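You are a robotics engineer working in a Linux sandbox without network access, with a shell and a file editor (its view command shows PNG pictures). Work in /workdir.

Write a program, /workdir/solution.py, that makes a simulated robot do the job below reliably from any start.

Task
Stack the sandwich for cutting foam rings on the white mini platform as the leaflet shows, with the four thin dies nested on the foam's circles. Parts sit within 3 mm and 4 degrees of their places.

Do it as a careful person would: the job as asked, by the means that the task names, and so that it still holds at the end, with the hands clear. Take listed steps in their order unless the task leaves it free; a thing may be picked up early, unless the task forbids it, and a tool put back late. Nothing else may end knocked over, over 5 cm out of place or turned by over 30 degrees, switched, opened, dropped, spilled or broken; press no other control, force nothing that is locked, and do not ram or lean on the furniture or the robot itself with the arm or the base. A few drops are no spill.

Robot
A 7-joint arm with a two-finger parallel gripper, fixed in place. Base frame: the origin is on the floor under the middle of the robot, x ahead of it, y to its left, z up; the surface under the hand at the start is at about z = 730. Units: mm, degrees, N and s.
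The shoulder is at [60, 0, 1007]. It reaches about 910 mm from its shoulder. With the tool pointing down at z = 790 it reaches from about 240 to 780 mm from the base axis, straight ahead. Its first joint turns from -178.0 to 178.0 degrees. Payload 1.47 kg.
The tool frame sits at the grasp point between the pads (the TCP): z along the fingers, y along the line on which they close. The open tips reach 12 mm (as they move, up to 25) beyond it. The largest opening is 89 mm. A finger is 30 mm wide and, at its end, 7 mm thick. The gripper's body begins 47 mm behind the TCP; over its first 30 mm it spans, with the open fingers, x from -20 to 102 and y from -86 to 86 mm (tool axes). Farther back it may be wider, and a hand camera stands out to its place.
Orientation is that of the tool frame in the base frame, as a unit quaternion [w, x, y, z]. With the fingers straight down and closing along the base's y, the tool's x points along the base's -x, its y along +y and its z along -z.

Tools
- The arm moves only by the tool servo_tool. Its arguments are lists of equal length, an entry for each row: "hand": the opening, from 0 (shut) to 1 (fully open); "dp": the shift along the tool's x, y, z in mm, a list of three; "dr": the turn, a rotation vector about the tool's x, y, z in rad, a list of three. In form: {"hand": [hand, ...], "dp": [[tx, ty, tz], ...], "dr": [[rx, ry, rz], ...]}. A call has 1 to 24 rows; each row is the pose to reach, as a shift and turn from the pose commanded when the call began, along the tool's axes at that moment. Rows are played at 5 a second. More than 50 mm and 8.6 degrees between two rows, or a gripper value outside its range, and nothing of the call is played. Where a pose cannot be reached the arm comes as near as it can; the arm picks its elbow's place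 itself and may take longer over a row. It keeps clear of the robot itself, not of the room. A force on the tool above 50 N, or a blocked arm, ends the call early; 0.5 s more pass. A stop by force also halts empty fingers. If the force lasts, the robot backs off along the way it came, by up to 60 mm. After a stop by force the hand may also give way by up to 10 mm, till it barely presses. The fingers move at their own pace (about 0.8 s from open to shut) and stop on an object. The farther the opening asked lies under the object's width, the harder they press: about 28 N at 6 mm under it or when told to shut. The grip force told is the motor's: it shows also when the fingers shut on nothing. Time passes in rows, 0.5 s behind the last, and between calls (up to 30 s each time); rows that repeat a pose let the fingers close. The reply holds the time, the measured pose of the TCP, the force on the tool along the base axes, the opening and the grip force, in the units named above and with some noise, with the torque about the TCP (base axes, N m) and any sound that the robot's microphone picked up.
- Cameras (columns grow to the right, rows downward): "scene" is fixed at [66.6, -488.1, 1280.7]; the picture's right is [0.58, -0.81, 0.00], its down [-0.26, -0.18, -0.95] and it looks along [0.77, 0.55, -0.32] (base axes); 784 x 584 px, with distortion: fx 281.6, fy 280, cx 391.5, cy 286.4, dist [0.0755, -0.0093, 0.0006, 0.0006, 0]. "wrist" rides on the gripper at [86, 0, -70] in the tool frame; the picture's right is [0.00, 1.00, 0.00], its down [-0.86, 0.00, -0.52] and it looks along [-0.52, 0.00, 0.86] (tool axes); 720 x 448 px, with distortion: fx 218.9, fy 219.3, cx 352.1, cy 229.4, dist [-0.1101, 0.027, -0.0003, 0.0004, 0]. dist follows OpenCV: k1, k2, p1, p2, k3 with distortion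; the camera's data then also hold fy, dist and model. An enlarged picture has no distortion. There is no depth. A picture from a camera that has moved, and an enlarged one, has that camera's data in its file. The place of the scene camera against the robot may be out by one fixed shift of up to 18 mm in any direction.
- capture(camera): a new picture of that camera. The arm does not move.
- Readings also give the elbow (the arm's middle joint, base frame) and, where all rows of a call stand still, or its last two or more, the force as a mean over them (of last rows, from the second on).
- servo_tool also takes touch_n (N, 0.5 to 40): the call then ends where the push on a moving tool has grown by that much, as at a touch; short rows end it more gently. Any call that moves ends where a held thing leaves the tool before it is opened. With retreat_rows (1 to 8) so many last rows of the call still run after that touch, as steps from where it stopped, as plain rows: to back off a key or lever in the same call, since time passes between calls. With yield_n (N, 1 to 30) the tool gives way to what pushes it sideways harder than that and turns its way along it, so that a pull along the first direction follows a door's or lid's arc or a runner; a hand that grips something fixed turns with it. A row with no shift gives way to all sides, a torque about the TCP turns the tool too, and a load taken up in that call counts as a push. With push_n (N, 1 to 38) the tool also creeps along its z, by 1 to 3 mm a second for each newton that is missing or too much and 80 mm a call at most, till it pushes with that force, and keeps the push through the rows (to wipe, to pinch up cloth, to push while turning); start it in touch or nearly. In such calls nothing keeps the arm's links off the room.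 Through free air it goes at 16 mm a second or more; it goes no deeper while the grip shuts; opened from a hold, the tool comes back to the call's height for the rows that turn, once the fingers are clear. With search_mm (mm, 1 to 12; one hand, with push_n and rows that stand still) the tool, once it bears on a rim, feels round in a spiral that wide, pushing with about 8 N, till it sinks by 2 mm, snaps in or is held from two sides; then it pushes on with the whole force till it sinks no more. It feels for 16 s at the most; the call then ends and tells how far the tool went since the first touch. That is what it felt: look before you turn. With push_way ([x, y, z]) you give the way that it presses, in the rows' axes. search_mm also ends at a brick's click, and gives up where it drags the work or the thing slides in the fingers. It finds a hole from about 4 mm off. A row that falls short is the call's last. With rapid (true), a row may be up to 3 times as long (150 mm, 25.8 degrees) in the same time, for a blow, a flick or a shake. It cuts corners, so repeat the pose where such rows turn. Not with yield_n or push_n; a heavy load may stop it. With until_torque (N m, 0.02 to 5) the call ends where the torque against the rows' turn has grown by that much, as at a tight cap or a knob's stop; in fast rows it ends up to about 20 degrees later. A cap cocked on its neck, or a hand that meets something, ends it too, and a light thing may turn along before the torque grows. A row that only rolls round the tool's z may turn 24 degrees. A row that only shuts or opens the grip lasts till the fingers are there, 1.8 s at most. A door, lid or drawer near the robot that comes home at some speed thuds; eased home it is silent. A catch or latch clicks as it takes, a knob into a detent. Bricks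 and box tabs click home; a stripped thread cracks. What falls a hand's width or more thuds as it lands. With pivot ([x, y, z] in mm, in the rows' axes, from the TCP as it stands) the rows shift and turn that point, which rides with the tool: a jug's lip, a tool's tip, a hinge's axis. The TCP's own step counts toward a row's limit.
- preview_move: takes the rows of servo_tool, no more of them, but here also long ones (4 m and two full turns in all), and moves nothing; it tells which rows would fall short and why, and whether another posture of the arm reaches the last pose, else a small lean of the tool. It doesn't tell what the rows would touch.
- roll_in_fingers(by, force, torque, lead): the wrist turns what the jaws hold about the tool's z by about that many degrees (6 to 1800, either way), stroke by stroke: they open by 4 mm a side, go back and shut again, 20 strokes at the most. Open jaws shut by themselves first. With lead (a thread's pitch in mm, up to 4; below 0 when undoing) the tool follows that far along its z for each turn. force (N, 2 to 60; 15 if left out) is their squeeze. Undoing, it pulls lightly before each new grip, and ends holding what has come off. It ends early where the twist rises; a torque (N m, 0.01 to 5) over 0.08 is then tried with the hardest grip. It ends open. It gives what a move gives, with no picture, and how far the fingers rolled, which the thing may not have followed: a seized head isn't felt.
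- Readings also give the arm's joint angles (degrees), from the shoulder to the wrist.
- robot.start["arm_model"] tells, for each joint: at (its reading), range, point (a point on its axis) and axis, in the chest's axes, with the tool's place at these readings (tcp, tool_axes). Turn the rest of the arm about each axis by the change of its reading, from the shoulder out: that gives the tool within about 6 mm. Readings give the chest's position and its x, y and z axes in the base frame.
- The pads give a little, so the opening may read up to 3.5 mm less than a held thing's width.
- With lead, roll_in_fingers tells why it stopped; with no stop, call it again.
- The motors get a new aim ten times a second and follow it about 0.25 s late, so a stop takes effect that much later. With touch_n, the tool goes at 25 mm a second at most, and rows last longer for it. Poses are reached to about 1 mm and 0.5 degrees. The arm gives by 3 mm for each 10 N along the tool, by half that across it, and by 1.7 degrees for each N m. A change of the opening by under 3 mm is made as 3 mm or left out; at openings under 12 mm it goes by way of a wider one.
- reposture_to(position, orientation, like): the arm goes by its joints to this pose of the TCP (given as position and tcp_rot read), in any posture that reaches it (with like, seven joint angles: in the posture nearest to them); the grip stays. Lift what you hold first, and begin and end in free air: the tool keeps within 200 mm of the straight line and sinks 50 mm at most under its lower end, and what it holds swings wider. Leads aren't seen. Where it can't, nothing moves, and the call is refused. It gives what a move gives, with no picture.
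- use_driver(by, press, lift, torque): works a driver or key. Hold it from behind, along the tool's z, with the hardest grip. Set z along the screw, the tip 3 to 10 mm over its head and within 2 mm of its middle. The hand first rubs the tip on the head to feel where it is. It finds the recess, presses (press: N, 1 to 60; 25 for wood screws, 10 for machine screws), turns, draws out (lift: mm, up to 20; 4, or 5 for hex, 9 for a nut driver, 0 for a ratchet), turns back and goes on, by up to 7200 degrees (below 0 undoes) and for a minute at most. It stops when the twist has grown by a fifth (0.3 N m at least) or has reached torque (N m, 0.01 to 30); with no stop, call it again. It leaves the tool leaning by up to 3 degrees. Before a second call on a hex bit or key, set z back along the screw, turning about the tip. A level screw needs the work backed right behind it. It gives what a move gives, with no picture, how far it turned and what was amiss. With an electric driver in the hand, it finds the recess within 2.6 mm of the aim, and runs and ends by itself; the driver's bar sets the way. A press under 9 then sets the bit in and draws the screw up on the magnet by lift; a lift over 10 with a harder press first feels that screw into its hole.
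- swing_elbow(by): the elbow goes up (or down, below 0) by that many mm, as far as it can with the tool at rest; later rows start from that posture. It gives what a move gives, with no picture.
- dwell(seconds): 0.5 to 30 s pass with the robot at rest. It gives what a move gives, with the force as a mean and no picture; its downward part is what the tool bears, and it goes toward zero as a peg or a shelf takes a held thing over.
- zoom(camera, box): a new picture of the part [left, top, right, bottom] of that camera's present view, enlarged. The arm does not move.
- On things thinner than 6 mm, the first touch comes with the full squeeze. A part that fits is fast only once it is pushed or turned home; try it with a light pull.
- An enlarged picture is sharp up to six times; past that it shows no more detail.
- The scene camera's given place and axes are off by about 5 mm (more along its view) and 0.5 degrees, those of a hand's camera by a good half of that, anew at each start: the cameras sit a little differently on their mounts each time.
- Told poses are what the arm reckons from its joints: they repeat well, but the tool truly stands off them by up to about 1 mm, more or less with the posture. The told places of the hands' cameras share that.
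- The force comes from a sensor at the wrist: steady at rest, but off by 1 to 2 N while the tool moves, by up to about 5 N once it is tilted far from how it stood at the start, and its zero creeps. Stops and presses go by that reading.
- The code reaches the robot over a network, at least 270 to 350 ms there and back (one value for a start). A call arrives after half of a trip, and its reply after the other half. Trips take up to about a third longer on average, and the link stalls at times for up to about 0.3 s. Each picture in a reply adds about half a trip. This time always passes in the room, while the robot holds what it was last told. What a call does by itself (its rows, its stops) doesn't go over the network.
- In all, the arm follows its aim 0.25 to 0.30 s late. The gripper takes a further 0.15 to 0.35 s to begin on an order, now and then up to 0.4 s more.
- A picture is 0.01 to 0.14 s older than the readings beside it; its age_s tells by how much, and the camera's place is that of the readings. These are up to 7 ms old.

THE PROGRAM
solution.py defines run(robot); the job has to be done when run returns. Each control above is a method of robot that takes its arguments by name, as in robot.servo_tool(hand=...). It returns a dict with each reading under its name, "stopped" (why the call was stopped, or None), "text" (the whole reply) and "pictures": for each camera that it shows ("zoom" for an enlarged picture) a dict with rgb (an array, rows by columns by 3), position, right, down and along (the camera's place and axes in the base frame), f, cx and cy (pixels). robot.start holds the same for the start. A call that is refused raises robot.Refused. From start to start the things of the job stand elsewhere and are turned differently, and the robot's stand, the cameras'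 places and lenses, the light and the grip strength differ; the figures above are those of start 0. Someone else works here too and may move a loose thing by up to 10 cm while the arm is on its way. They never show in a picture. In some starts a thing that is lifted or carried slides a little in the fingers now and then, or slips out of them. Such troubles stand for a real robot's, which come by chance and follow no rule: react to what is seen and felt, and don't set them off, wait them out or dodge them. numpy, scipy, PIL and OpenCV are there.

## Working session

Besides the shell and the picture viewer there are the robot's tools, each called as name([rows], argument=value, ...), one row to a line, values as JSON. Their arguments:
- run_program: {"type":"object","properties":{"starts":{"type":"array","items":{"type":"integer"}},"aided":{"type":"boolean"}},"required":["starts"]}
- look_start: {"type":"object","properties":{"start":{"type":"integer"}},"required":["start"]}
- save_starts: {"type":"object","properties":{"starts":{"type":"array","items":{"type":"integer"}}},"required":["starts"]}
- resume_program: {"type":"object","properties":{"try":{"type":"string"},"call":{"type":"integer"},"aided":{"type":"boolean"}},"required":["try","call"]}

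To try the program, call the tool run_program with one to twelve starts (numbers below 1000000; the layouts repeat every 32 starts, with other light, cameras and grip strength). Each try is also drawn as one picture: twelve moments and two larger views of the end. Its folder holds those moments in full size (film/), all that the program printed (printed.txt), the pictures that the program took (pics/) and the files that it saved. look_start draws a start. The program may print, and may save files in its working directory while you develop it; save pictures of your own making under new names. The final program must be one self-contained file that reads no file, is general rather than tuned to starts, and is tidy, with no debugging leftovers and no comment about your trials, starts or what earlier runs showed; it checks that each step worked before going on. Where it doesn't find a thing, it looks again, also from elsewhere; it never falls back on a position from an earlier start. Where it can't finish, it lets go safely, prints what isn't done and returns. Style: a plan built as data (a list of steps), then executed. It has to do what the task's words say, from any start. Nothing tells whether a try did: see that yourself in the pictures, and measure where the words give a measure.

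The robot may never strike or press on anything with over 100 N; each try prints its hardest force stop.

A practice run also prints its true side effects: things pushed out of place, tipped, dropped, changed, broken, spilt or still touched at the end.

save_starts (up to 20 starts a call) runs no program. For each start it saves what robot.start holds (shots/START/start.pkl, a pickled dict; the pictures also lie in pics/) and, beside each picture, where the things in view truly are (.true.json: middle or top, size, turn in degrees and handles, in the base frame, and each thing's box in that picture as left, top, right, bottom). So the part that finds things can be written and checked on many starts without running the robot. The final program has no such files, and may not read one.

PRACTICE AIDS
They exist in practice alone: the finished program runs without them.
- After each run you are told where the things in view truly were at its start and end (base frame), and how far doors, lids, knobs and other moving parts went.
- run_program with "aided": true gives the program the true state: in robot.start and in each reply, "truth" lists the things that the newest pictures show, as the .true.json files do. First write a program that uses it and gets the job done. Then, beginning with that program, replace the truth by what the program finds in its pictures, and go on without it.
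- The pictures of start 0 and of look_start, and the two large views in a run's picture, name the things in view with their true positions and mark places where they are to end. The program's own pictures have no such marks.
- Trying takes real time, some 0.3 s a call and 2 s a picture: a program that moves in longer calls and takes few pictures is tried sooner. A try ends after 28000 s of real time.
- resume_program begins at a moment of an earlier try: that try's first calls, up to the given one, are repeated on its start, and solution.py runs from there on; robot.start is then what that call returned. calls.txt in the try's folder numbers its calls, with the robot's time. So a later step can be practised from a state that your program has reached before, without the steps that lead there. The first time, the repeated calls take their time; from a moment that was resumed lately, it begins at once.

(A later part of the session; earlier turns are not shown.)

```bash
cd /workdir && wc solution.py && awk 'length>120' solution.py | head && cat solution.py | head -400
```

```text
 1153  6188 53438 solution.py
"""Stack the die-cutting sandwich on the white mini platform, in the leaflet's order.

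All lengths are in mm, angles in degrees and forces in N; places are in the base frame.
"""
import math
from dataclasses import dataclass

import cv2
import numpy as np
from scipy.optimize import least_squares
from scipy.spatial.transform import Rotation

# The things of the job.
TABLE_Z = 730.0
BOARD = (240.0, 740.0, 17.0)        # depth, length, thickness of the gridded board
GRID_PITCH = 25.0
MAT_COLOUR = np.array([130.0, 148.0, 148.0])    # pictures are balanced to give the board's mat this hue
PLATE = (124.0, 58.0)               # length and width of the platform and of every plate
RING_WALL = 3.0
REST_HEIGHT = 9.0                   # risers and pedestals hold the parts this far over the board
GUIDE_HEIGHT = 13.0                 # the corner guides' tops over the platform
UP = np.array([0.0, 0.0, 1.0])
LEVEL = np.array([1.0, 1.0, 0.0])

# The robot.
SHOULDER = np.array([60.0, 0.0, 1007.0])
FULL_OPENING = 88.9
FINGER_HALF_WIDTH = 15.2
GRIP_DEPTH = 7.0                    # the fingertips reach this far under a part's top face
LEANS = (0.0, 10.0, 14.0, 18.0, 22.0, 26.0, 30.0)
OVERVIEW = (-48.0, 0.0, 213.0, 0.0, 15.0)       # the hand over the board: x, y, height, yaw and lean
TRIES = 4


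@dataclass(frozen=True)
class Part:
    name: str
    look: str                       # black, green, white, clear or copper
    width: float
    thickness: float
    squeezes: tuple = (2.0, 6.0)    # how far under its width the jaws may be asked to close, gentlest first
    grip_force: float = 10.0        # what is enough to carry it
    edges: tuple = (1.0, 0.0)       # the share of its wall above the outline, facing the camera and facing away
    skew: float = 0.0               # a ring lies steadiest in jaws that are turned this far from the board's axes

    @property
    def is_ring(self):
        return self.look == "copper"

    @property
    def is_faint(self):
        """Its edges show well against the mat only."""
        return self.look in ("black", "clear")


PLATFORM = Part("white platform", "white", PLATE[1], 10.0, edges=(0.0, 0.0))
SPACER = Part("black card spacer", "black", PLATE[1], 1.0, squeezes=(1.0, 1.3), grip_force=1.2)
GREEN_PAD = Part("green pad", "green", PLATE[1], 3.0)
FOAM = Part("foam strip", "white", PLATE[1], 2.0, squeezes=(4.0,))
DIES = [Part("tiny die", "copper", 19.0, 1.0, skew=-6.0), Part("small die", "copper", 30.0, 1.0, skew=-6.0),
        Part("medium die", "copper", 41.0, 1.0), Part("large die", "copper", 52.0, 1.0)]
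CLEAR_PAD = Part("clear pad", "clear", PLATE[1], 3.0, edges=(0.0, 0.5))


# ---------------------------------------------------------------- geometry

def turn(axis, degrees):
    return Rotation.from_euler(axis, degrees, degrees=True).as_matrix()


def wrap(degrees, period=360.0):
    return (degrees + period / 2) % period - period / 2


def bearing(vector):
    return math.degrees(math.atan2(vector[1], vector[0]))


def unit(vectors):
    return vectors / np.linalg.norm(vectors, axis=-1, keepdims=True)


@dataclass(frozen=True)
class Pose:
    """A flat thing's place: the middle of its top face and its axes (x along a plate's length)."""
    at: np.ndarray
    axes: np.ndarray

    @staticmethod
    def level(x, y, z, yaw):
        return Pose(np.array([x, y, z], float), turn("z", yaw))

    @property
    def yaw(self):
        return bearing(self.axes[:, 0])

    def world(self, local):
        return self.at + np.asarray(local, float) @ self.axes.T

    def local(self, world):
        return (np.asarray(world, float) - self.at) @ self.axes

    def moved(self, change):
        """Shifted by change[:3] and turned by the rotation vector change[3:], both in its own axes."""
        spin = Rotation.from_rotvec(np.radians(change[3:])).as_matrix()
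        return Pose(self.world(change[:3]), self.axes @ spin)

    def shifted(self, offset):
        return Pose(self.at + offset, self.axes)

    def at_height(self, z):
        return self.shifted((z - self.at[2]) * UP)

    def carrying(self, inner):
        """The pose in the base frame of something that has the pose inner in this one's axes."""
        return Pose(self.world(inner.at), self.axes @ inner.axes)

    def inverse(self):
        return Pose(self.local(np.zeros(3)), self.axes.T)


def gap(first, second):
    """The level distance between two poses."""
    return float(np.linalg.norm((first.at - second.at)[:2]))


def rectangle(length, width, spacing, margin):
    """Points on a rectangle's sides, short of its corners, and their outward normals."""
    points, normals = [], []
    for axis, half, span in ((0, length / 2, width / 2), (1, width / 2, length / 2)):
        for sign in (-1.0, 1.0):
            for s in np.linspace(margin - span, span - margin, int(2 * (span - margin) / spacing) + 1):
                normal = sign * np.eye(3)[axis]
                points.append(half * normal + s * np.eye(3)[1 - axis])
                normals.append(normal)
    return np.array(points), np.array(normals)


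def circle(radius, count):
    """Points on a circle and their outward normals."""
    angles = (np.arange(count) + 0.5) * 2 * np.pi / count
    normals = np.stack([np.cos(angles), np.sin(angles), np.zeros(count)], axis=1)
    return radius * normals, normals


def grid_lines(spacing):
    """Points on the board's printed lines, between their crossings, and the normals to the lines."""
    points, normals = [], []
    counts = [int((size / 2 - 15) // GRID_PITCH) for size in BOARD[:2]]
    for axis in (0, 1):
        span = counts[1 - axis] * GRID_PITCH
        for line in range(-counts[axis], counts[axis] + 1):
            for s in np.arange(spacing / 2 - span, span, spacing):
                points.append(line * GRID_PITCH * np.eye(3)[axis] + s * np.eye(3)[1 - axis])
                normals.append(np.eye(3)[axis])
    return np.array(points), np.array(normals)


# ---------------------------------------------------------------- pictures

def told_camera(picture):
    axes = np.array([picture["right"], picture["down"], picture["along"]], float).T
    return Pose(np.array(picture["position"], float), axes)


@dataclass(frozen=True)
class Mount:
    """How the true camera differs from the told one."""
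    shift: np.ndarray               # fixed in the base frame
    change: np.ndarray              # shift and turn in the camera's own axes
    gains: tuple = (1.0, 1.0, 1.0)  # these undo its colour cast

    @staticmethod
    def as_told():
        return Mount(np.zeros(3), np.zeros(6))

    def camera(self, picture):
        told = told_camera(picture)
        return Pose(told.at + self.shift, told.axes).moved(self.change)


class View:
    """A picture with its camera."""

    def __init__(self, picture, mount):
        self.picture = picture
        self.rgb = picture["rgb"] * np.array(mount.gains, np.float32)
        self.camera = mount.camera(picture)

    def pixels(self, points):
        p = self.picture
        seen = self.camera.local(points)
        depth = np.maximum(seen[..., 2], 1e-3)
        x, y = seen[..., 0] / depth, seen[..., 1] / depth
        outside = x * x + y * y > 6.0
        if p.get("dist") is not None:
            k1, k2, p1, p2, k3 = p["dist"]
            r2 = np.minimum(x * x + y * y, 6.0)
            gain = 1 + r2 * (k1 + r2 * (k2 + r2 * k3))
            x, y = (x * gain + 2 * p1 * x * y + p2 * (r2 + 2 * x * x),
                    y * gain + 2 * p2 * x * y + p1 * (r2 + 2 * y * y))
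        found = np.stack([p["cx"] + p["f"] * x, p["cy"] + p.get("fy", p["f"]) * y], axis=-1)
        found[outside] = -1000.0
        return found

    def colours(self, points, blur=0.0):
        """The colours at a two-dimensional array of points; NaN outside the picture."""
        where = self.pixels(points).astype(np.float32)
        rgb = cv2.GaussianBlur(self.rgb, (0, 0), blur) if blur > 0.4 else self.rgb
        return cv2.remap(rgb, where[..., 0], where[..., 1], cv2.INTER_LINEAR,
                         borderMode=cv2.BORDER_CONSTANT, borderValue=(np.nan,) * 3)

    def pixel_size(self, point):
        return float(np.linalg.norm(point - self.camera.at) / self.picture["f"])

    def plan_view(self, pose, half_x, half_y, cell):
        """The picture laid out on a pose's plane: rows run along its x, columns along its y."""
        nx, ny = round(half_x / cell), round(half_y / cell)
        x, y = np.mgrid[-nx:nx + 1, -ny:ny + 1] * cell
        points = pose.world(np.stack([x, y, np.zeros_like(x)], axis=-1))
        return self.colours(points, min(0.4 * cell / self.pixel_size(pose.at), 2.0))


def brightness(rgb):
    return np.log(rgb.mean(axis=-1) + 8.0)


def warmth(rgb):
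    """Red against blue: high on copper and wood, low on the board's mat, lowest on the teal guides."""
    return np.log((rgb[..., 0] + 8.0) / (rgb[..., 2] + 8.0))


def greenness(rgb):
    return np.log((rgb[..., 1] + 8.0) / (rgb[..., 0] + 8.0))


def green_light(rgb):
    """Bright or green: glare takes the green pad's hue away, but not its light."""
    return np.log(rgb[..., 1] + 8.0) + np.minimum(greenness(rgb), 0.3)


def whiteness(rgb):
    return np.log(rgb.min(axis=-1) + 8.0)


def blackness(rgb):
    """Dark and without the mat's green, so that the card stands out from its own shadow."""
    return -np.clip(greenness(rgb), 0.02, 0.2) - 0.12 * np.log(rgb.mean(axis=-1) + 60.0)


def tint(rgb):
    """The clear pad's faint blue, weighed so that shadows leave it unchanged."""
    return -warmth(rgb) - 0.09 * brightness(rgb)


def rolled(values, by, axis):
    """values[i + by] along an axis; NaN beyond the ends."""
    result = np.roll(values, -by, axis)
    ends = [slice(None)] * values.ndim
    ends[axis] = slice(-by, None) if by > 0 else slice(None, -by)
    result[tuple(ends)] = np.nan
    return result


def drop(values, span, axis):
    """How much the values fall across each place."""
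    return rolled(values, -span, axis) - rolled(values, span, axis)


def step_down(profiles, depth):
    """How much each row's mean over some samples falls across each place."""
    return np.mean([drop(profiles, span, 1) for span in range(1, depth + 1)], axis=0)


def ridge(values, span, axis):
    """How far each value stands over its neighbours on both sides."""
    return values - np.maximum(rolled(values, -span, axis), rolled(values, span, axis))


@dataclass(frozen=True)
class Marks:
    """Model points matched in a picture: each must lie in a plane through the camera."""
    points: np.ndarray              # in the thing's own axes
    planes: np.ndarray              # plane normals in camera axes, scaled to give pixels
    found: np.ndarray               # which of the model's points were matched

    def misses(self, camera, pose):
        return np.sum(camera.local(pose.world(self.points)) * self.planes, axis=1)


def match(view, pose, points, normals, response, reach, least, smear=0.0):
    """Look along each normal, within reach, for the place where response(colours) peaks."""
    tangents = np.cross(UP, normals)
    centres, across, along = pose.world(points), normals @ pose.axes.T, tangents @ pose.axes.T
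    sight = centres - view.camera.at
    pixel = np.linalg.norm(sight, axis=1) / view.picture["f"]
    facing = np.abs(np.sum(unit(np.cross(sight, along)) * across, axis=1))
    pace = 0.5 * pixel / np.maximum(facing, 0.3)
    count = int(min(reach / pace.min(), 150)) + 16
    offsets = pace[:, None] * np.arange(-count, count + 1)
    line = centres[:, None] + offsets[..., None] * across[:, None]
    colours = np.mean([view.colours(line + s * along[:, None]) for s in np.linspace(-smear, smear, 5)], axis=0)
    strength = np.nan_to_num(response(cv2.GaussianBlur(colours, (5, 1), 1.0)), nan=-1.0)
    within = np.abs(offsets) <= np.maximum(reach, 2 * pace)[:, None]
    best = np.clip(np.argmax(np.where(within, strength, -1.0), axis=1), 1, 2 * count - 1)
    rows = np.arange(len(points))
    before, peak, after = (strength[rows, best + k] for k in (-1, 0, 1))
    found = (peak > least) & (peak >= before) & (peak >= after) & (np.minimum(before, after) > -1.0)
    nudge = 0.5 * (after - before) / np.maximum(2 * peak - before - after, 1e-9)
    hits = centres + (offsets[rows, best] + np.clip(nudge, -1, 1) * pace)[:, None] * across
    planes = unit(np.cross(hits - view.camera.at, along)) @ view.camera.axes / pixel[:, None]
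    return Marks(points[found], planes[found], found)


def solve(misses, start, spread, scale):
    """Robust least squares over misses(values); spread is how far each value may stray from zero."""
    def residuals(values):
        raw = misses(values) / scale
        return np.concatenate([np.sign(raw) * np.sqrt(np.log1p(raw * raw)), values / spread])
    return least_squares(residuals, start, x_scale=np.minimum(spread, 1.0), max_nfev=25).x


# ---------------------------------------------------------------- the board and the camera's mount

def side_scores(falls, half_x, half_y):
    """Mean outward fall along each of a rectangle's four sides, for every place of its middle."""
    scores = []
    for axis, half, span in ((0, half_x, half_y), (1, half_y, half_x)):
        length = 2 * round(0.9 * span) + 1
        mean = cv2.blur(np.nan_to_num(falls[axis]), (length, 1) if axis == 0 else (1, length))
        scores += [np.nan_to_num(sign * rolled(mean, sign * round(half), axis)) for sign in (-1, 1)]
    return np.array(scores)


def find_board(view):
    """The board's rough pose, its x pointing away from the robot, or None."""
    cell, half = 6.0, 1100.0
    best_score, best = 0.0, None
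    for yaw in np.arange(0.0, 180.0, 2.0):
        plane = Pose.level(350.0, 0.0, TABLE_Z + BOARD[2], yaw)
        rgb = view.plan_view(plane, half, half, cell)
        cool = np.where(rgb.mean(axis=-1) > 45.0, -warmth(rgb), np.nan)
        falls = [np.tanh(drop(cool, 2, axis) / 0.25) for axis in (0, 1)]
        sides = side_scores(falls, BOARD[0] / 2 / cell, BOARD[1] / 2 / cell)
        score = (sides[0] + sides[1] + 0.5 * (sides[2] + sides[3]) + np.minimum(sides[0], sides[1])) / 4
        place = np.unravel_index(np.argmax(score), score.shape)
        if score[place] > best_score:
            at = plane.world([*(np.array(place) - score.shape[0] // 2) * cell, 0.0])
            best_score = score[place]
            best = Pose.level(*at, yaw if plane.axes[:, 0] @ at > 0 else yaw - 180.0)
    return best if best_score > 0.45 else None


def board_marks(view, board, reach, with_grid):
    outline = rectangle(BOARD[0], BOARD[1], 12.0, 10.0)
    if not with_grid:
        return match(view, board, *outline, lambda rgb: -drop(warmth(rgb), 4, 1), reach, 0.12, 3.0)

    def printed_line(rgb):
        light = brightness(rgb)
        plain = np.abs(drop(light, 6, 1)) + np.abs(drop(warmth(rgb), 6, 1)) < 0.08
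        return np.where(plain, light - 0.5 * (rolled(light, -4, 1) + rolled(light, 4, 1)), 0.0)
    return match(view, board, *grid_lines(GRID_PITCH / 2), printed_line, reach, 0.015, 3.0)


def told_shift(pictures, tool_places):
    """The fixed level shift that makes the told camera places ride rigidly on the tool."""
    cameras = [told_camera(picture) for picture in pictures]
    terms = np.vstack([np.hstack([np.eye(3)[:, :2], camera.axes]) for camera in cameras])
    gaps = np.concatenate([place - camera.at for camera, place in zip(cameras, tool_places)])
    return np.append(np.linalg.lstsq(terms, gaps, rcond=None)[0][:2], 0.0)


def calibrate(pictures, shift, board):
    """The mount and the board's pose that agree best with pictures from several tool poses, or None."""
    spread = np.array([6.0, 6.0, 8.0, 0.4, 0.4, 0.4, 50.0, 50.0, 3.0, 10.0])
    values = np.zeros(10)

    def unpack(v):
        return Mount(shift, v[:6]), board.moved(np.array([v[6], v[7], v[8], 0.0, 0.0, v[9]]))

    def misses(v):
        mount, pose = unpack(v)
        return np.concatenate([m.misses(mount.camera(picture), pose) for picture, m in zip(pictures, marks)])

    for reach, with_grid, scale in ((30.0, False, 4.0), (10.0, False, 2.0), (5.0, True, 1.0), (2.0, True, 0.6)):
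        mount, pose = unpack(values)
        marks = [board_marks(View(picture, mount), pose, reach, with_grid) for picture in pictures]
        values = solve(misses, values, spread, scale)
    if np.sum(np.abs(misses(values)) < 1.0) < 100 * len(pictures):
        return None
    mount, pose = unpack(values)
    gains = MAT_COLOUR / np.nanmedian(View(pictures[0], mount).plan_view(pose, 110.0, 300.0, 5.0), axis=(0, 1))
    return Mount(shift, mount.change, tuple(gains / gains.mean())), pose


# ---------------------------------------------------------------- finding the parts

# For each look: the quantity that is higher on the part than around it, and by about how much.
CUES = {"black": (blackness, 0.06), "green": (green_light, 0.15), "white": (whiteness, 0.15),
```

```bash
cd /workdir && sed -n 400,780p solution.py
```

```text
CUES = {"black": (blackness, 0.06), "green": (green_light, 0.15), "white": (whiteness, 0.15),
        "copper": (warmth, 0.2), "clear": (tint, 0.02)}


def veil_falls(values, rgb, axis):
    """Steps in the tint that the clear pad could make; it only veils what lies behind it."""
    warm = np.nan_to_num(warmth(rgb)) - warmth(MAT_COLOUR)
    behind = np.maximum(np.maximum(rolled(warm, -2, axis), rolled(warm, 2, axis)) - 0.06, 0.0)
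    too_strong = np.abs(drop(values, 2, axis)) > 0.07 + 0.6 * behind
    fall = np.mean([drop(values, span, axis) for span in (1, 2, 3)], axis=0) / (0.012 + 0.2 * behind)
    return np.where(cv2.dilate(too_strong.astype(np.uint8), np.ones((7, 7))), 0.0, fall)


def plate_scores(view, part, plane, half_x, half_y, cell):
    """How well each of a plate's four sides shows, for every place of its middle on the plane."""
    cue, contrast = CUES[part.look]
    rgb = view.plan_view(plane, half_x, half_y, cell)
    values = np.where(np.isnan(rgb[..., 0]), np.nan, cv2.medianBlur(np.nan_to_num(cue(rgb)), 5))
    falls = [veil_falls(values, rgb, axis) if part.look == "clear" else drop(values, 2, axis) / contrast
             for axis in (0, 1)]
    return side_scores(np.tanh(falls), PLATE[0] / 2 / cell, PLATE[1] / 2 / cell)


def ring_scores(view, part, plane, half_x, half_y, cell):
    """How well each quarter of a ring shows, for every place of its middle on the plane."""
    cue, contrast = CUES[part.look]
    values = cue(view.plan_view(plane, half_x, half_y, cell))

    def seen_from(offset):
        move = np.array([[1.0, 0.0, -offset[1] / cell], [0.0, 1.0, -offset[0] / cell]])
        return cv2.warpAffine(values, move, values.shape[::-1], borderValue=np.nan)
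    quarters = np.zeros((4,) + values.shape, np.float32)
    for k, (point, normal) in enumerate(zip(*circle((part.width - RING_WALL) / 2, 24))):
        sides = np.maximum(seen_from(point - RING_WALL * normal), seen_from(point + RING_WALL * normal))
        quarters[k // 6] += np.nan_to_num(np.tanh((seen_from(point) - sides) / contrast)) / 6
    return quarters


def has_colour(view, part, pose):
    """Whether the middle of a plate has the part's colour, set against the things around it."""
    if part.look in ("clear", "copper"):
        return True
    inside = view.plan_view(pose, 50.0, 22.0, 4.0)
    around = view.plan_view(pose, 70.0, 50.0, 4.0)[:, [0, 1, 2, -3, -2, -1]]
    if np.isnan(inside).all() or np.isnan(around).all():
        return False
    lighter = np.nanmedian(brightness(inside)) - np.nanmedian(brightness(around))
    green = np.nanpercentile(greenness(inside), 85) > greenness(MAT_COLOUR) + 0.02
    if part.look == "black":
        return lighter < -0.25 and not green
    return lighter > -0.2 and green == (part.look == "green")


def search(view, part, plane, reach, yaws=(0.0,), cell=1.0):
    """Scores and poses of the likeliest places of a part on a plane, within reach along its x and y."""
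    scores_of = ring_scores if part.is_ring else plate_scores
    rim = np.array([part.width] * 2 if part.is_ring else PLATE) / 2 + 8.0
    peaks = []
    for yaw in (0.0,) if part.is_ring else yaws:
        turned = plane.moved(np.array([0.0, 0.0, 0.0, 0.0, 0.0, yaw]))
        sides = scores_of(view, part, turned, *(np.abs(turn("z", yaw)[:2, :2]) @ reach + rim), cell)
        score = 0.7 * sides.mean(axis=0) + 0.3 * sides.min(axis=0)
        for _ in range(5):
            place = np.array(np.unravel_index(np.argmax(score), score.shape))
            at = turned.world([*(place - np.array(score.shape) // 2) * cell, 0.0])
            if score.max() > 0.1 and np.all(np.abs(plane.local(at)[:2]) <= np.add(reach, 2.0)):
                peaks.append((float(score.max()), Pose(at, turned.axes)))
            cv2.circle(score, (int(place[1]), int(place[0])), round(10.0 / cell), -1.0, -1)
    return [peak for peak in best_apart(peaks, 10.0) if has_colour(view, part, peak[1])]


def best_apart(peaks, distance):
    """Scored poses, best first, without those that lie near a better one."""
    kept = []
    for score, pose in sorted(peaks, key=lambda peak: -peak[0]):
        if all(gap(pose, other) > distance for _, other in kept):
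            kept.append((score, pose))
    return kept


def outline(part, margin=0.0):
    """Points on a part's top edge, or so far outside it, in its own axes."""
    if part.is_ring:
        return circle(part.width / 2 + margin, 16)[0]
    return rectangle(PLATE[0] + 2 * margin, PLATE[1] + 2 * margin, 20.0, 0.0)[0]


def part_marks(view, part, pose, reach, held):
    """The part's edges as this camera sees them, matched in the picture."""
    if part.is_ring:
        blur = 0.09
        outer, inner = circle(part.width / 2 - blur, 72), circle(part.width / 2 - RING_WALL + blur, 72)
        points, normals = np.vstack([outer[0], inner[0]]), np.vstack([outer[1], -inner[1]])
    else:
        points, normals = rectangle(*PLATE, 2.5, 6.0)
    if held:
        behind_finger = (np.abs(points[:, 1]) > part.width / 2 - 1.5) & (np.abs(points[:, 0] + 10.0) < 35.0)
        points, normals = points[~behind_finger], normals[~behind_finger]
    facing = np.sum((pose.local(view.camera.at) - points) * normals, axis=1) > 0
    points = points - np.outer(np.where(facing, *part.edges), UP) * part.thickness
    cue, contrast = CUES[part.look]
    depth = 10 if part.is_faint else 3
    return match(view, pose, points, normals, lambda rgb: step_down(cue(rgb), depth),
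                 reach, 0.5 * contrast, 0.2 if part.is_ring else 2.0)


def print_marks(view, pose, dies, reach):
    """The foam's cross and its circles for these dies, matched in the picture."""
    arm = np.array([-3.5, -2.5, -1.5, 1.5, 2.5, 3.5])
    shapes = [(np.outer(arm, np.eye(3)[k]), np.tile(np.eye(3)[1 - k], (len(arm), 1))) for k in (0, 1)]
    shapes += [circle(die.width / 2, 72) for die in dies]

    def printed_line(rgb):
        light, warm = brightness(rgb), warmth(rgb)
        plain = (np.abs(drop(light, 7, 1)) < 0.15) & (np.abs(drop(warm, 7, 1)) < 0.1) & (ridge(warm, 7, 1) < 0.15)
        return np.where(plain, 0.5 * (rolled(light, -5, 1) + rolled(light, 5, 1)) - light, 0.0)
    return match(view, pose, *(np.vstack(half) for half in zip(*shapes)), printed_line, reach, 0.04, 0.2)


def refine(view, marks_of, pose, spread, reaches):
    """The share of the edges that agree, and the pose that fits those matched by marks_of(pose, reach)."""
    spread, change = np.array(spread, float), np.zeros(6)
    pixel = view.pixel_size(pose.at)

    def misses(values):
        return marks.misses(view.camera, pose.moved(values))

    for reach in reaches:
        marks = marks_of(pose.moved(change), reach)
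        change = solve(misses, change, spread, max(0.6, 0.2 * reach / pixel))
    agreeing = np.abs(misses(change)) < max(1.0, 0.7 * reaches[-1] / pixel)
    return float(agreeing.sum() / len(marks.found)), pose.moved(change)


def best_fit(fits):
    return max(fits, key=lambda fit: fit[0], default=(0.0, None))


def fit_part(view, part, pose):
    """Fit a part that lies level near this pose."""
    spread = (5.0, 5.0, 0.1, 0.02, 0.02, 0.01 if part.is_ring else 5.0)
    reaches = (1.5, 1.0, 0.6) if part.is_ring else (3.0, 2.0, 1.0)
    return refine(view, lambda at, reach: part_marks(view, part, at, reach, False), pose, spread, reaches)


def fit_askew(view, part, pose):
    """Fit a plate that may lie tilted near this pose, as after a fall."""
    return refine(view, lambda at, reach: part_marks(view, part, at, reach, False), pose,
                  (5.0, 5.0, 6.0, 15.0, 5.0, 5.0), (8.0, 5.0, 3.0, 2.0, 1.0))


def fit_held(view, part, pose):
    """Fit a part in the jaws: it may have slid along them, or tipped, since it had this pose."""
    spread = (3.0, 1.0, 2.0, 1.0, 2.0, 0.01) if part.is_ring else (3.0, 1.0, 0.4, 0.2, 0.6, 0.5)
    reaches = (2.0, 1.2, 0.6) if part.is_ring else (3.0, 2.0, 1.0)
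    if part.is_ring:
        starts = [pose.shifted(slide * pose.axes[:, 0]) for slide in (0.0, -2.5, 2.5, -5.0, 5.0)]
    else:
        starts = [pose] + [peak[1] for peak in search(view, part, pose, np.array([35.0, 1.0]))[:3]]
    fits = [refine(view, lambda at, reach: part_marks(view, part, at, reach, True), start, spread, reaches)
            for start in starts]
    return max(fits, key=lambda fit: fit[0] - 0.01 * min(np.linalg.norm(fit[1].at - pose.at), 8.0))


def fit_print(view, pose, dies):
    """Fit the middle of the foam's print, from its cross and its circles for these dies."""
    return refine(view, lambda at, reach: print_marks(view, at, dies, reach), pose,
                  (2.0, 2.0, 0.5, 0.05, 0.05, 0.05), (2.4, 1.0, 0.5))


def has_guides(view, board, pose):
    """Whether teal guides stand at a plate's corners."""
    corners = [[x * (PLATE[0] / 2 + 1.0), y * (PLATE[1] / 2 + 1.0), GUIDE_HEIGHT] for x in (-1, 1) for y in (-1, 1)]
    patches = [warmth(view.plan_view(Pose(pose.world(corner), pose.axes), 9.0, 9.0, 1.0)) for corner in corners]
    mat = np.nanmedian(warmth(view.plan_view(board, 100.0, 300.0, 10.0)))
    return sum(np.mean(patch < mat - 0.3) > 0.1 for patch in patches) >= 3


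# ---------------------------------------------------------------- the arm

def pointing_down(yaw, lean=0.0):
    """Tool axes with the fingers down, leaning toward yaw, and the camera on that side."""
    return turn("z", yaw) @ np.diag([1.0, -1.0, -1.0]) @ turn("y", lean)


def tip_corners(opening):
    """The two corners of the fingertips in the tool's axes; the tips draw back as the jaws open."""
    reach = math.sqrt(55.0 ** 2 - (opening / 2 - 9.0) ** 2) - 30.1
    return np.array([[-FINGER_HALF_WIDTH, 0.0, reach], [FINGER_HALF_WIDTH, 0.0, reach]])


def within_reach(tool):
    wrist = tool.local(SHOULDER) + np.array([0.0, 0.0, 247.0])
    return math.hypot(wrist[2], math.hypot(wrist[0], wrist[1]) - 76.0) < 636.0


@dataclass(frozen=True)
class Stance:
    """How the hand stands to something of a given width."""
    yaw: float
    lean: float
    width: float

    @staticmethod
    def reaching(place, yaw, width):
        """The most upright stance in which the arm gets to a place and well above it."""
        stances = [Stance(yaw, lean, width) for lean in LEANS]
        return next((s for s in stances if within_reach(s.tool(place, place.at[2] + 33.0))), stances[-1])

    def tool(self, place, tip_height):
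        """The tool's pose with the jaws on both sides of a place and their lowest corners at a height."""
        axes = pointing_down(self.yaw, self.lean)
        inset = GRIP_DEPTH * math.tan(math.radians(45.0 - self.lean)) if self.lean else FINGER_HALF_WIDTH
        corner = place.at_height(tip_height).at - inset * turn("z", self.yaw)[:, 0]
        return Pose(corner - axes @ tip_corners(self.width)[0], axes)


class Arm:
    """Straight moves, the jaws and the hand camera."""

    def __init__(self, robot):
        self.robot = robot
        self.reading = robot.start
        self.aim = self.pose
        self.opening = FULL_OPENING
        self.lens = robot.start["pictures"]["wrist"]
        self.camera_on_tool = self.pose.inverse().carrying(told_camera(self.lens))

    @property
    def pose(self):
        w, x, y, z = self.reading["tcp_rot"]
        return Pose(np.array(self.reading["position"], float), Rotation.from_quat([x, y, z, w]).as_matrix())

    @property
    def tip_height(self):
        return float(self.pose.world(tip_corners(self.reading["gripper_width"]))[:, 2].min())

    def grips(self, part):
        return self.opening + 0.4 < self.reading["gripper_width"] < part.width + 3.5

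    def reposture(self, goal):
        """Go by the joints to a pose, with the elbow up and the wrist unwound; straight, if that is refused."""
        heading = bearing(goal.at - SHOULDER)
        x, y, z, w = Rotation.from_matrix(goal.axes).as_quat().tolist()
        try:
            self.reading = self.robot.reposture_to(position=goal.at.tolist(), orientation=[w, x, y, z],
                                                   like=[heading, 0.0, 0.0, 110.0, 0.0, 65.0, wrap(heading - goal.yaw)])
            self.aim = self.pose
        except self.robot.Refused:
            self.move(goal)

    def move(self, goal, pace=30.0, opening=None, rest=0, **guard):
        """Go straight to a pose, so many mm a row, and rest there some rows; False if stopped short."""
        self.opening = self.opening if opening is None else min(opening, FULL_OPENING)
        while True:
            way = self.aim.inverse().carrying(goal)
            change = np.concatenate([way.at, Rotation.from_matrix(way.axes).as_rotvec(degrees=True)])
            needed = max(1, math.ceil(np.linalg.norm(change[:3]) / pace), math.ceil(np.linalg.norm(change[3:]) / 6.0))
            count = min(needed, 24 - rest)
            rows = np.outer(np.minimum(np.arange(1, count + rest + 1), count) / needed, change)
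            self.reading = self.robot.servo_tool(hand=[self.opening / FULL_OPENING] * len(rows),
                                                 dp=rows[:, :3].tolist(), dr=np.radians(rows[:, 3:]).tolist(), **guard)
            self.aim = self.aim.moved(rows[-1])
            if self.reading["stopped"] or np.linalg.norm(self.aim.at - self.pose.at) > 4.0:
                self.aim = self.pose
                return False
            if count == needed:
                return True

    def raise_to(self, tip_height, pace=15.0, rest=0):
        """Go straight up or down until the fingertips are at a height."""
        level = self.aim.world(tip_corners(self.reading["gripper_width"]))[:, 2].min()
        return self.move(self.aim.shifted((tip_height - level) * UP), pace, rest=rest)

    def feel_down(self, lowest):
        """Sink slowly to a light touch, or till the fingertips are at a height; their height then."""
        self.move(self.aim.shifted((lowest - self.tip_height) * UP), 1.2, touch_n=2.5)
        return self.tip_height

    def set_jaws(self, opening):
        self.move(self.aim, opening=opening, rest=4)

    def picture(self, points=None):
        """A picture from the hand camera, enlarged around these points if there are any."""
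        if points is not None:
            camera = self.pose.carrying(self.camera_on_tool)
            lens = dict(self.lens, position=camera.at, **dict(zip(("right", "down", "along"), camera.axes.T)))
            size = np.array(lens["rgb"].shape[1::-1], float)
            pixels = np.clip(View(lens, Mount.as_told()).pixels(points), 0.0, size)
            half = size / 2 * np.clip(np.max(np.ptp(pixels, axis=0) / size), 1 / 6, 1.0)
            middle = np.clip((pixels.min(axis=0) + pixels.max(axis=0)) / 2, half, size - half)
            if half[0] < 0.45 * size[0]:
                box = np.round([middle - half, middle + half]).astype(int).ravel().tolist()
                return self.robot.zoom(camera="wrist", box=box)["pictures"]["zoom"]
        return self.robot.capture(camera="wrist")["pictures"]["wrist"]


# ---------------------------------------------------------------- the job

class Trouble(Exception):
    """A step that cannot be finished."""


@dataclass
class Hold:
    """A part in the jaws."""
    part: Part
    stance: Stance
    in_hand: Pose                   # its pose in the tool's axes


class Job:
    def __init__(self, robot):
        self.arm = Arm(robot)
        self.start = robot.start
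        self.mount = Mount.as_told()
        self.board = None
        self.platform = None
        self.platform_felt = None   # the fingertips' height when they touch the platform
        self.circles = None         # the middle of the foam's print
        self.likely = {}            # for each part, the places where it may lie
        self.origin = {}            # for each part, the place that it was taken from
        self.placed = {}            # for each part in the sandwich, its pose
        self.hold = None

    # ---- looking

    def look(self, points=None):
        return View(self.arm.picture(points), self.mount)

    def go(self, goal, **how):
        if not self.arm.move(goal, **how):
            raise Trouble(f"the arm does not get to {np.round(goal.at).tolist()}")

    def over_board(self, x, y, height, yaw=0.0, lean=0.0):
        return Pose(self.board.world([x, y, height]), pointing_down(self.board.yaw + yaw, lean))

    def clear_height(self):
        """Make sure that the fingertips are above everything on the board."""
        if self.arm.tip_height < self.board.at[2] + 36.0:
            self.arm.raise_to(self.board.at[2] + 42.0)

    def stance_for(self, part, place):
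        turned = part.skew if part.is_ring else wrap(place.yaw - self.board.yaw, 180.0)
        return Stance.reaching(place, self.board.yaw + turned, part.width)

    def look_over(self, part, place, margin, aside=0.0):
        """An enlarged picture of a place, from right above it or so far to its left."""
        self.clear_height()
        tool = self.stance_for(part, place).tool(place, self.board.at[2] + 48.0)
        self.arm.move(tool.shifted(aside * self.board.axes[:, 1]), opening=part.width + 30.0)
        return self.look(place.world(outline(part, margin)))

    def first_views(self):
        """The pictures of the start, then new ones around the robot."""
        yield View(self.start["pictures"]["wrist"], self.mount)
        yield View(self.start["pictures"]["scene"], self.mount)
        for heading in (0.0, 50.0, -50.0):
            self.arm.reposture(Pose(turn("z", heading) @ [450.0, 0.0, TABLE_Z + 300.0], pointing_down(heading, 15.0)))
            yield self.look()

    def measure_board(self):
        """Find the board, and from its grid the camera's true place on the hand."""
        stations = [OVERVIEW, (-28.0, 0.0, 103.0, 50.0, 0.0), (-28.0, 0.0, 103.0, -50.0, 0.0),
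                    (-28.0, 0.0, 93.0, 0.0, 28.0), (-28.0, 0.0, 73.0, 0.0, 0.0)]
        for view in self.first_views():
            self.board = find_board(view)
            if self.board is None:
                continue
            self.arm.reposture(self.over_board(-148.0, 0.0, 253.0))
            pictures, places = [self.start["pictures"]["wrist"]], [np.array(self.start["position"])]
            for station in stations:
                self.arm.move(self.over_board(*station))
                pictures.append(self.arm.picture())
                places.append(self.arm.pose.at)
                if station is OVERVIEW:
                    self.board = find_board(View(pictures[-1], self.mount)) or self.board
            measured = calibrate(pictures[1:], told_shift(pictures, places), self.board)
            if measured:
                self.mount, self.board = measured
                return
```

```bash
cd /workdir && sed -n 780,1160p solution.py
```

```text
                return
            self.arm.raise_to(TABLE_Z + 250.0, 30.0)
        raise Trouble("the board is not to be seen")

    def is_loose(self, pose):
        """Whether a place is on the board and off the sandwich."""
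        def covers(thing, size):
            return np.all(np.abs(thing.local(pose.at)[:2]) < np.array(size) / 2)
        return covers(self.board, BOARD[:2]) and not (self.platform and covers(self.platform, PLATE))

    def candidates(self, view, part, middle, reach, yaws, rest=REST_HEIGHT, cell=1.0):
        """Scored poses where a part may lie near a place, resting so far over the board."""
        plane = middle.at_height(self.board.at[2] + (0.0 if part is PLATFORM else rest) + part.thickness)
        peaks = [peak for peak in search(view, part, plane, np.array(reach), yaws, cell) if self.is_loose(peak[1])]
        if part.look == "white":
            peaks = [peak for peak in peaks if has_guides(view, self.board, peak[1]) == (part is PLATFORM)]
        return peaks

    def survey(self):
        """From high up, note where the platform and each part seem to be."""
        self.arm.move(self.over_board(*OVERVIEW))
        reach = np.array([BOARD[0] / 2, BOARD[1] / 6])
        thirds = [self.board.shifted(y * self.board.axes[:, 1]) for y in (-2 * reach[1], 0.0, 2 * reach[1])]
        views = [self.look(third.world(rectangle(*2 * reach + [0.0, 80.0], 40.0, 0.0)[0])) for third in thirds]
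        for part in (PLATFORM, SPACER, GREEN_PAD, FOAM, *DIES, CLEAR_PAD):
            peaks = [peak for view, third in zip(views, thirds)
                     for peak in self.candidates(view, part, third, reach, (-6.0, 0.0, 6.0))]
            taken = [poses[0] for poses in self.likely.values() if poses]
            self.likely[part] = [pose for _, pose in best_apart(peaks, 15.0)
                                 if all(gap(pose, other) > 40.0 for other in taken)][:2]

    def guesses(self, part):
        """Places worth a close look: those noted, then what shows from other viewpoints."""
        noted = self.likely.pop(part, [])
        yield from noted
        last_seen = self.board.local(noted[0].at)[1] if noted else 0.0
        for x, lean in ((-40.0, 20.0), (-110.0, 30.0)):
            for y in sorted((-240.0, 0.0, 240.0), key=lambda side: abs(side - last_seen)):
                self.clear_height()
                self.arm.move(self.over_board(x, y, 120.0, lean=lean), opening=FULL_OPENING)
                view, middle = self.look(), self.board.shifted(y * self.board.axes[:, 1])
                peaks = [peak for rest in (REST_HEIGHT, 0.0) for peak in
                         self.candidates(view, part, middle, (150.0, 160.0), np.arange(-90.0, 90.0, 5.0), rest, 1.5)]
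                yield from (pose for score, pose in best_apart(peaks, 15.0)[:2] if score > 0.2)

    def inspect(self, part, guess):
        """The part's exact pose, seen from close by, or None if it is not near the guess."""
        for _ in range(3):
            view = self.look_over(part, guess, 18.0)
            peaks = [peak for rest in (REST_HEIGHT, 0.0) for peak in
                     self.candidates(view, part, guess, (16.0, 16.0), np.arange(-12.0, 13.0, 3.0), rest)[:1]]
            rough = [pose for score, pose in peaks if score > 0.4]
            share, pose = best_fit(fit_part(view, part, start) for start in rough)
            if part.look not in ("copper", "clear") and share < 0.8:
                askew = best_fit(fit_askew(view, part, start) for start in rough)
                share, pose = askew if askew[0] > share + 0.2 else (share, pose)
            if share < (0.35 if part is CLEAR_PAD else 0.6):
                return None
            if gap(pose, guess) < 8.0:
                return pose
            guess = Pose.level(*pose.at, pose.yaw)
        return None

    def locate(self, part):
        for guess in self.guesses(part):
            pose = self.inspect(part, guess)
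            if pose is not None:
                return pose
        raise Trouble(f"the {part.name} is not to be seen")

    def find_platform(self):
        pose = self.locate(PLATFORM)
        self.platform = Pose.level(*pose.at[:2], self.board.at[2] + PLATFORM.thickness,
                                   self.board.yaw + wrap(pose.yaw - self.board.yaw, 180.0))
        self.platform_felt = self.feel_stack()
        if abs(self.platform_felt - self.platform.at[2]) > 3.0:
            raise Trouble("the platform is not felt where it is seen")

    def find_circles(self):
        foam = self.placed[FOAM]
        for aside in (0.0, 25.0, -25.0):
            share, self.circles = fit_print(self.look_over(DIES[-1], foam, 6.0, aside), foam, DIES)
            if share > 0.5:
                return
        raise Trouble("the foam's circles are not to be seen")

    # ---- holding

    def grip(self, part, place, stance):
        """Close the jaws on a part's edges and lift it; False if it is not in the jaws after that."""
        self.arm.set_jaws(part.width - part.squeezes[0])
        for squeeze in part.squeezes[1:]:
            if self.arm.reading["finger_force"] < part.grip_force:
                self.arm.set_jaws(part.width + 4.0)
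                self.arm.set_jaws(part.width - squeeze)
        if self.arm.grips(part):
            tool = self.arm.pose
            centred = place.at - tool.local(place.at)[1] * tool.axes[:, 1]
            self.hold = Hold(part, stance, tool.inverse().carrying(Pose.level(*centred, stance.yaw)))
            self.arm.raise_to(self.board.at[2] + 40.0, 10.0)
        return self.still_held(part)

    def pick(self, part, place):
        """Take a part from where it lies, after feeling the board beside it; False if that fails."""
        arm, stance = self.arm, self.stance_for(part, place)
        self.origin[part], self.likely[part] = place, [place]
        if not arm.move(stance.tool(place, place.at[2] + 8.0), 15.0, opening=part.width + 13.0):
            return False
        floor = arm.feel_down(self.board.at[2] - 5.0)
        if floor > self.board.at[2] + 3.0:
            return False
        arm.move(stance.tool(place, floor + max(place.at[2] - self.board.at[2] - GRIP_DEPTH, 0.2)), rest=1)
        return self.grip(part, place, stance)

    def push(self, part, place, shift, floor):
        """Shift a part across its width with one fingertip, which slides on a floor of the given height."""
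        play, lag = 4.0, 0.6
        yaw = self.board.yaw + wrap(bearing(shift) + 90.0 - self.board.yaw, 180.0)
        stance = Stance.reaching(place, yaw, part.width + np.linalg.norm(shift) + 2 * play)
        self.go(stance.tool(place.shifted(shift / 2), self.board.at[2] + 30.0), opening=stance.width, rest=3)
        if self.arm.feel_down(floor - 3.0) < floor + 3.0:
            stroke = shift + (play + lag) * unit(shift)
            self.arm.move(self.arm.aim.shifted(stroke), 1.0, rest=2, push_n=1.5, touch_n=10.0)

    def still_held(self, part):
        """Whether the part is in the jaws; if not, they open."""
        if not self.arm.grips(part):
            self.hold = None
            self.arm.set_jaws(part.width + 13.0)
        return self.hold is not None

    @property
    def held_pose(self):
        return self.arm.pose.carrying(self.hold.in_hand)

    def see_held(self, view=None):
        """The held part's pose now, from a picture if it shows well enough."""
        view = view or self.look(self.held_pose.world(outline(self.hold.part, 10.0)))
        share, pose = fit_held(view, self.hold.part, self.held_pose)
        if share > 0.45:
            self.hold.in_hand = self.arm.pose.inverse().carrying(pose)
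        return self.held_pose

    def carry(self, place, tip_height):
        """Bring the held part over a place and lower the fingertips to a height; False if it gets lost."""
        part = self.hold.part
        self.see_held()
        stance = Stance(self.stance_for(part, place).yaw, self.hold.stance.lean, part.width)
        tool = stance.tool(place, self.arm.tip_height)
        arrived = self.arm.move(tool.shifted((place.at - tool.carrying(self.hold.in_hand).at) * LEVEL))
        if not self.still_held(part):
            return False
        if not arrived:
            raise Trouble(f"the arm does not get the {part.name} to its place")
        self.arm.raise_to(tip_height, 8.0)
        return self.still_held(part)

    def release(self):
        self.arm.set_jaws(self.hold.part.width + 10.0)
        self.hold = None
        self.clear_height()

    def put_back(self):
        """Set the held part down where it was taken from."""
        origin = self.origin[self.hold.part]
        self.clear_height()
        if self.carry(origin, origin.at[2] + 8.0):
            self.arm.feel_down(self.board.at[2])
            self.release()

    # ---- the plates

    @property
    def stack_top(self):
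        """The height of the topmost plate in the sandwich."""
        return self.platform.at[2] + sum(part.thickness for part in self.placed if not part.is_ring)

    def seat(self, part):
        """Where a part's top face is to end up."""
        lift = DIES[0].thickness if part is CLEAR_PAD else 0.0
        return (self.circles if part.is_ring else self.platform).at_height(self.stack_top + lift + part.thickness)

    def as_felt(self, height):
        """The fingertips' height when they touch something of this height over the platform."""
        return height + self.platform_felt - self.platform.at[2]

    def feel_stack(self):
        """The fingertips' height when they touch the middle of the sandwich."""
        stance = Stance.reaching(self.platform, self.platform.yaw, 20.0)
        self.clear_height()
        self.go(stance.tool(self.platform, self.platform.at[2] + GUIDE_HEIGHT + 8.0), opening=stance.width, rest=3)
        return self.arm.feel_down(self.stack_top - 4.0)

    def lay_plate(self, part):
        """Set the held plate down between the guides."""
        arm, seat = self.arm, self.seat(part)
        if not self.carry(seat, self.platform.at[2] + GUIDE_HEIGHT + 2.0):
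            return
        for _ in range(4):
            error = (seat.at - (self.held_pose if part.is_faint else self.see_held()).at) * LEVEL
            if np.linalg.norm(error) < 0.7:
                break
            arm.move(arm.aim.shifted(0.8 * error), rest=1)
            if not self.still_held(part):
                return
        arm.feel_down(self.stack_top - 1.0)
        self.release()

    def plate_sits(self, part):
        """Whether a plate lies down between the guides. The clear pad hardly shows there, so it is only felt."""
        seat = self.seat(part)
        if abs(self.feel_stack() - self.as_felt(seat.at[2])) > 1.5:
            return False
        if part is CLEAR_PAD:
            return True
        for aside in (0.0, 25.0):
            view = self.look_over(part, seat, 14.0, aside)
            share, pose = fit_part(view, part, seat)
            if share > 0.5 and has_colour(view, part, seat):
                return gap(pose, seat) < 2.8 and abs(wrap(pose.yaw - seat.yaw)) < 3.0
        return False

    def settle_plate(self, part):
        """Whether a plate sits. If it has caught on the guides, the jaws square it or take it back."""
        seat = self.seat(part)
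        stance = self.stance_for(part, seat)
        for _ in range(2):
            if self.plate_sits(part):
                return True
            self.clear_height()
            self.go(stance.tool(seat, self.board.at[2] + 40.0), opening=part.width + 18.0, rest=3)
            self.arm.move(stance.tool(seat, self.as_felt(self.stack_top) + 0.5), 2.0, touch_n=2.5)
            if self.grip(part, seat.at_height(self.stack_top + GRIP_DEPTH), stance):
                self.put_back()
                return False
        return self.plate_sits(part)

    def locate_level(self, part):
        """A loose plate's pose. One that leans on something is first pushed up onto it."""
        for _ in range(TRIES):
            pose = self.locate(part)
            slope = pose.axes[2, 1]
            level = Pose.level(*pose.at, pose.yaw)
            if abs(slope) < 0.1:
                return level
            shift = math.copysign(14.0, slope) * level.axes[:, 1]
            self.push(part, level, shift, self.board.at[2])
            self.likely[part] = [level.shifted(shift)]
        raise Trouble(f"the {part.name} lies askew")

    def add_plate(self, part):
        for _ in range(TRIES):
            if self.pick(part, self.locate_level(part)):
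                self.lay_plate(part)
                if self.settle_plate(part):
                    self.placed[part] = self.seat(part)
                    return
        raise Trouble(f"the {part.name} does not sit between the guides")

    # ---- the dies

    def nest_die(self, part):
        """Line the held die up with its circle, just over the foam, and let it go."""
        arm = self.arm
        if not self.carry(self.seat(part), self.stack_top + 6.0):
            return
        arm.raise_to(arm.feel_down(self.stack_top - 3.0) + 1.5, rest=1)
        inner = [pose for die, pose in self.placed.items() if die.is_ring]
        leeway = 0.3 * (inner[-1].at - self.circles.at) if inner else np.zeros(3)
        for attempt in range(8):
            if not self.still_held(part):
                return
            view = self.look(np.vstack([self.circles.world(outline(DIES[-1], 4.0)),
                                        self.held_pose.world(outline(part, 6.0))]))
            error = (self.see_circles(view, DIES[DIES.index(part):]).at + leeway - self.see_held(view).at) * LEVEL
            if np.linalg.norm(error) < 0.4 + 0.08 * attempt:
                break
            arm.move(arm.aim.shifted(0.8 * error), rest=1)
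        self.release()

    def see_circles(self, view, uncovered):
        """The middle of the foam's print as it shows in this picture, or else as it was found."""
        share, circles = fit_print(view, self.circles, uncovered)
        return circles if share > 0.3 else self.circles

    def see_die(self, view, part):
        """A die's pose on the foam, measured from the print in the same picture, or None."""
        peaks = search(view, part, self.circles.at_height(self.circles.at[2] + part.thickness), np.array([16.0, 16.0]))
        share, pose = best_fit(fit_part(view, part, start) for _, start in peaks[:2])
        uncovered = [die for die in DIES if die not in self.placed and die is not part]
        return pose.shifted(self.circles.at - self.see_circles(view, uncovered).at) if share > 0.42 else None

    def push_die(self, part, pose):
        """Push a die toward its circle, along a diagonal so that both fingers stay on the foam."""
        way = self.circles.at - pose.at
        diagonals = unit(np.array([[1.0, 1.0, 0.0], [1.0, -1.0, 0.0]])) @ self.platform.axes.T
        diagonal = diagonals[np.argmax(np.abs(diagonals @ way))]
        self.push(part, pose, way @ diagonal * diagonal, self.stack_top)

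    def settle_die(self, part):
        """The die's pose once it lies on its circle, or None if it is not on the foam."""
        for attempt in range(TRIES + 1):
            views = (self.look_over(DIES[-1], self.circles, 12.0, aside) for aside in (0.0, 25.0))
            pose = next(filter(None, (self.see_die(view, part) for view in views)), None)
            if pose is None or gap(pose, self.circles) < (1.8 if attempt < TRIES else 2.8):
                return pose
            self.push_die(part, pose)
        raise Trouble(f"the {part.name} lies off its circle")

    def add_die(self, part):
        for _ in range(TRIES):
            if self.pick(part, self.locate(part)):
                self.nest_die(part)
                pose = self.settle_die(part)
                if pose is not None:
                    self.placed[part] = pose
                    return
        raise Trouble(f"the {part.name} does not get onto the foam")

    # ---- the end

    def check_dies(self):
        """Through the clear pad, see that every die is still on its circle."""
        astray = list(DIES)
        for aside in (0.0, 25.0, -25.0):
            view = self.look_over(DIES[-1], self.circles, 12.0, aside)
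            poses = {die: self.see_die(view, die) for die in astray}
            astray = [die for die, pose in poses.items() if pose is None or gap(pose, self.circles) > 3.0]
            if not astray:
                return
        raise Trouble("not seen on its circle: " + ", ".join(die.name for die in astray))

    def withdraw(self):
        """Put back what is held, and take the hand away."""
        if self.board is None:
            return
        try:
            if self.hold is not None:
                self.put_back()
        except Trouble:
            self.arm.feel_down(self.board.at[2])
            self.release()
        self.clear_height()
        self.arm.move(self.over_board(-100.0, 0.0, 200.0), opening=FULL_OPENING)


PLAN = [
    ("measure the board", Job.measure_board),
    ("survey the parts", Job.survey),
    ("find the white platform", Job.find_platform),
    ("lay the black card spacer", Job.add_plate, SPACER),
    ("lay the green pad", Job.add_plate, GREEN_PAD),
    ("lay the foam strip", Job.add_plate, FOAM),
    ("find the foam's circles", Job.find_circles),
    ("nest the tiny die", Job.add_die, DIES[0]),
    ("nest the small die", Job.add_die, DIES[1]),
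    ("nest the medium die", Job.add_die, DIES[2]),
    ("nest the large die", Job.add_die, DIES[3]),
    ("lay the clear pad", Job.add_plate, CLEAR_PAD),
    ("check the dies", Job.check_dies),
]


def run(robot):
    job = Job(robot)
    for done, (_, action, *arguments) in enumerate(PLAN):
        try:
            action(job, *arguments)
        except (Trouble, robot.Refused) as trouble:
            print(f"Stopped: {trouble}. Not done: {', '.join(step[0] for step in PLAN[done:])}.")
            break
    else:
        print("The sandwich is stacked.")
    job.withdraw()
```

```bash
cd /workdir && cp solution.py final_v4.py && md5sum solution.py && python -m pyflakes solution.py 2>&1 | head; ls
```

```text
a8e5b066791be500aa75c35892dcb4f9  solution.py
python3.13: No module named pyflakes
body.py
body_aided.py
cal.pkl
cal2.pkl
dev.py
devtail.py
ex.py
exp2.py
exp_body.py
faults.py
final_v1.py
final_v2.py
final_v3.py
final_v4.py
head.py
lib.py
mk.sh
mkres.py
mont.py
pics
res1.py
runs
shots
slid2.py
slides.py
solution.py
src
src_v1
src_v2
src_v3
src_v4
start0
stats.py
t1.py
t10.py
t11.py
t12.py
t120.py
t13.py
t2.py
t3.py
t4.py
t5.py
t6.py
t7.py
t8.py
t9.py
tab.py
```

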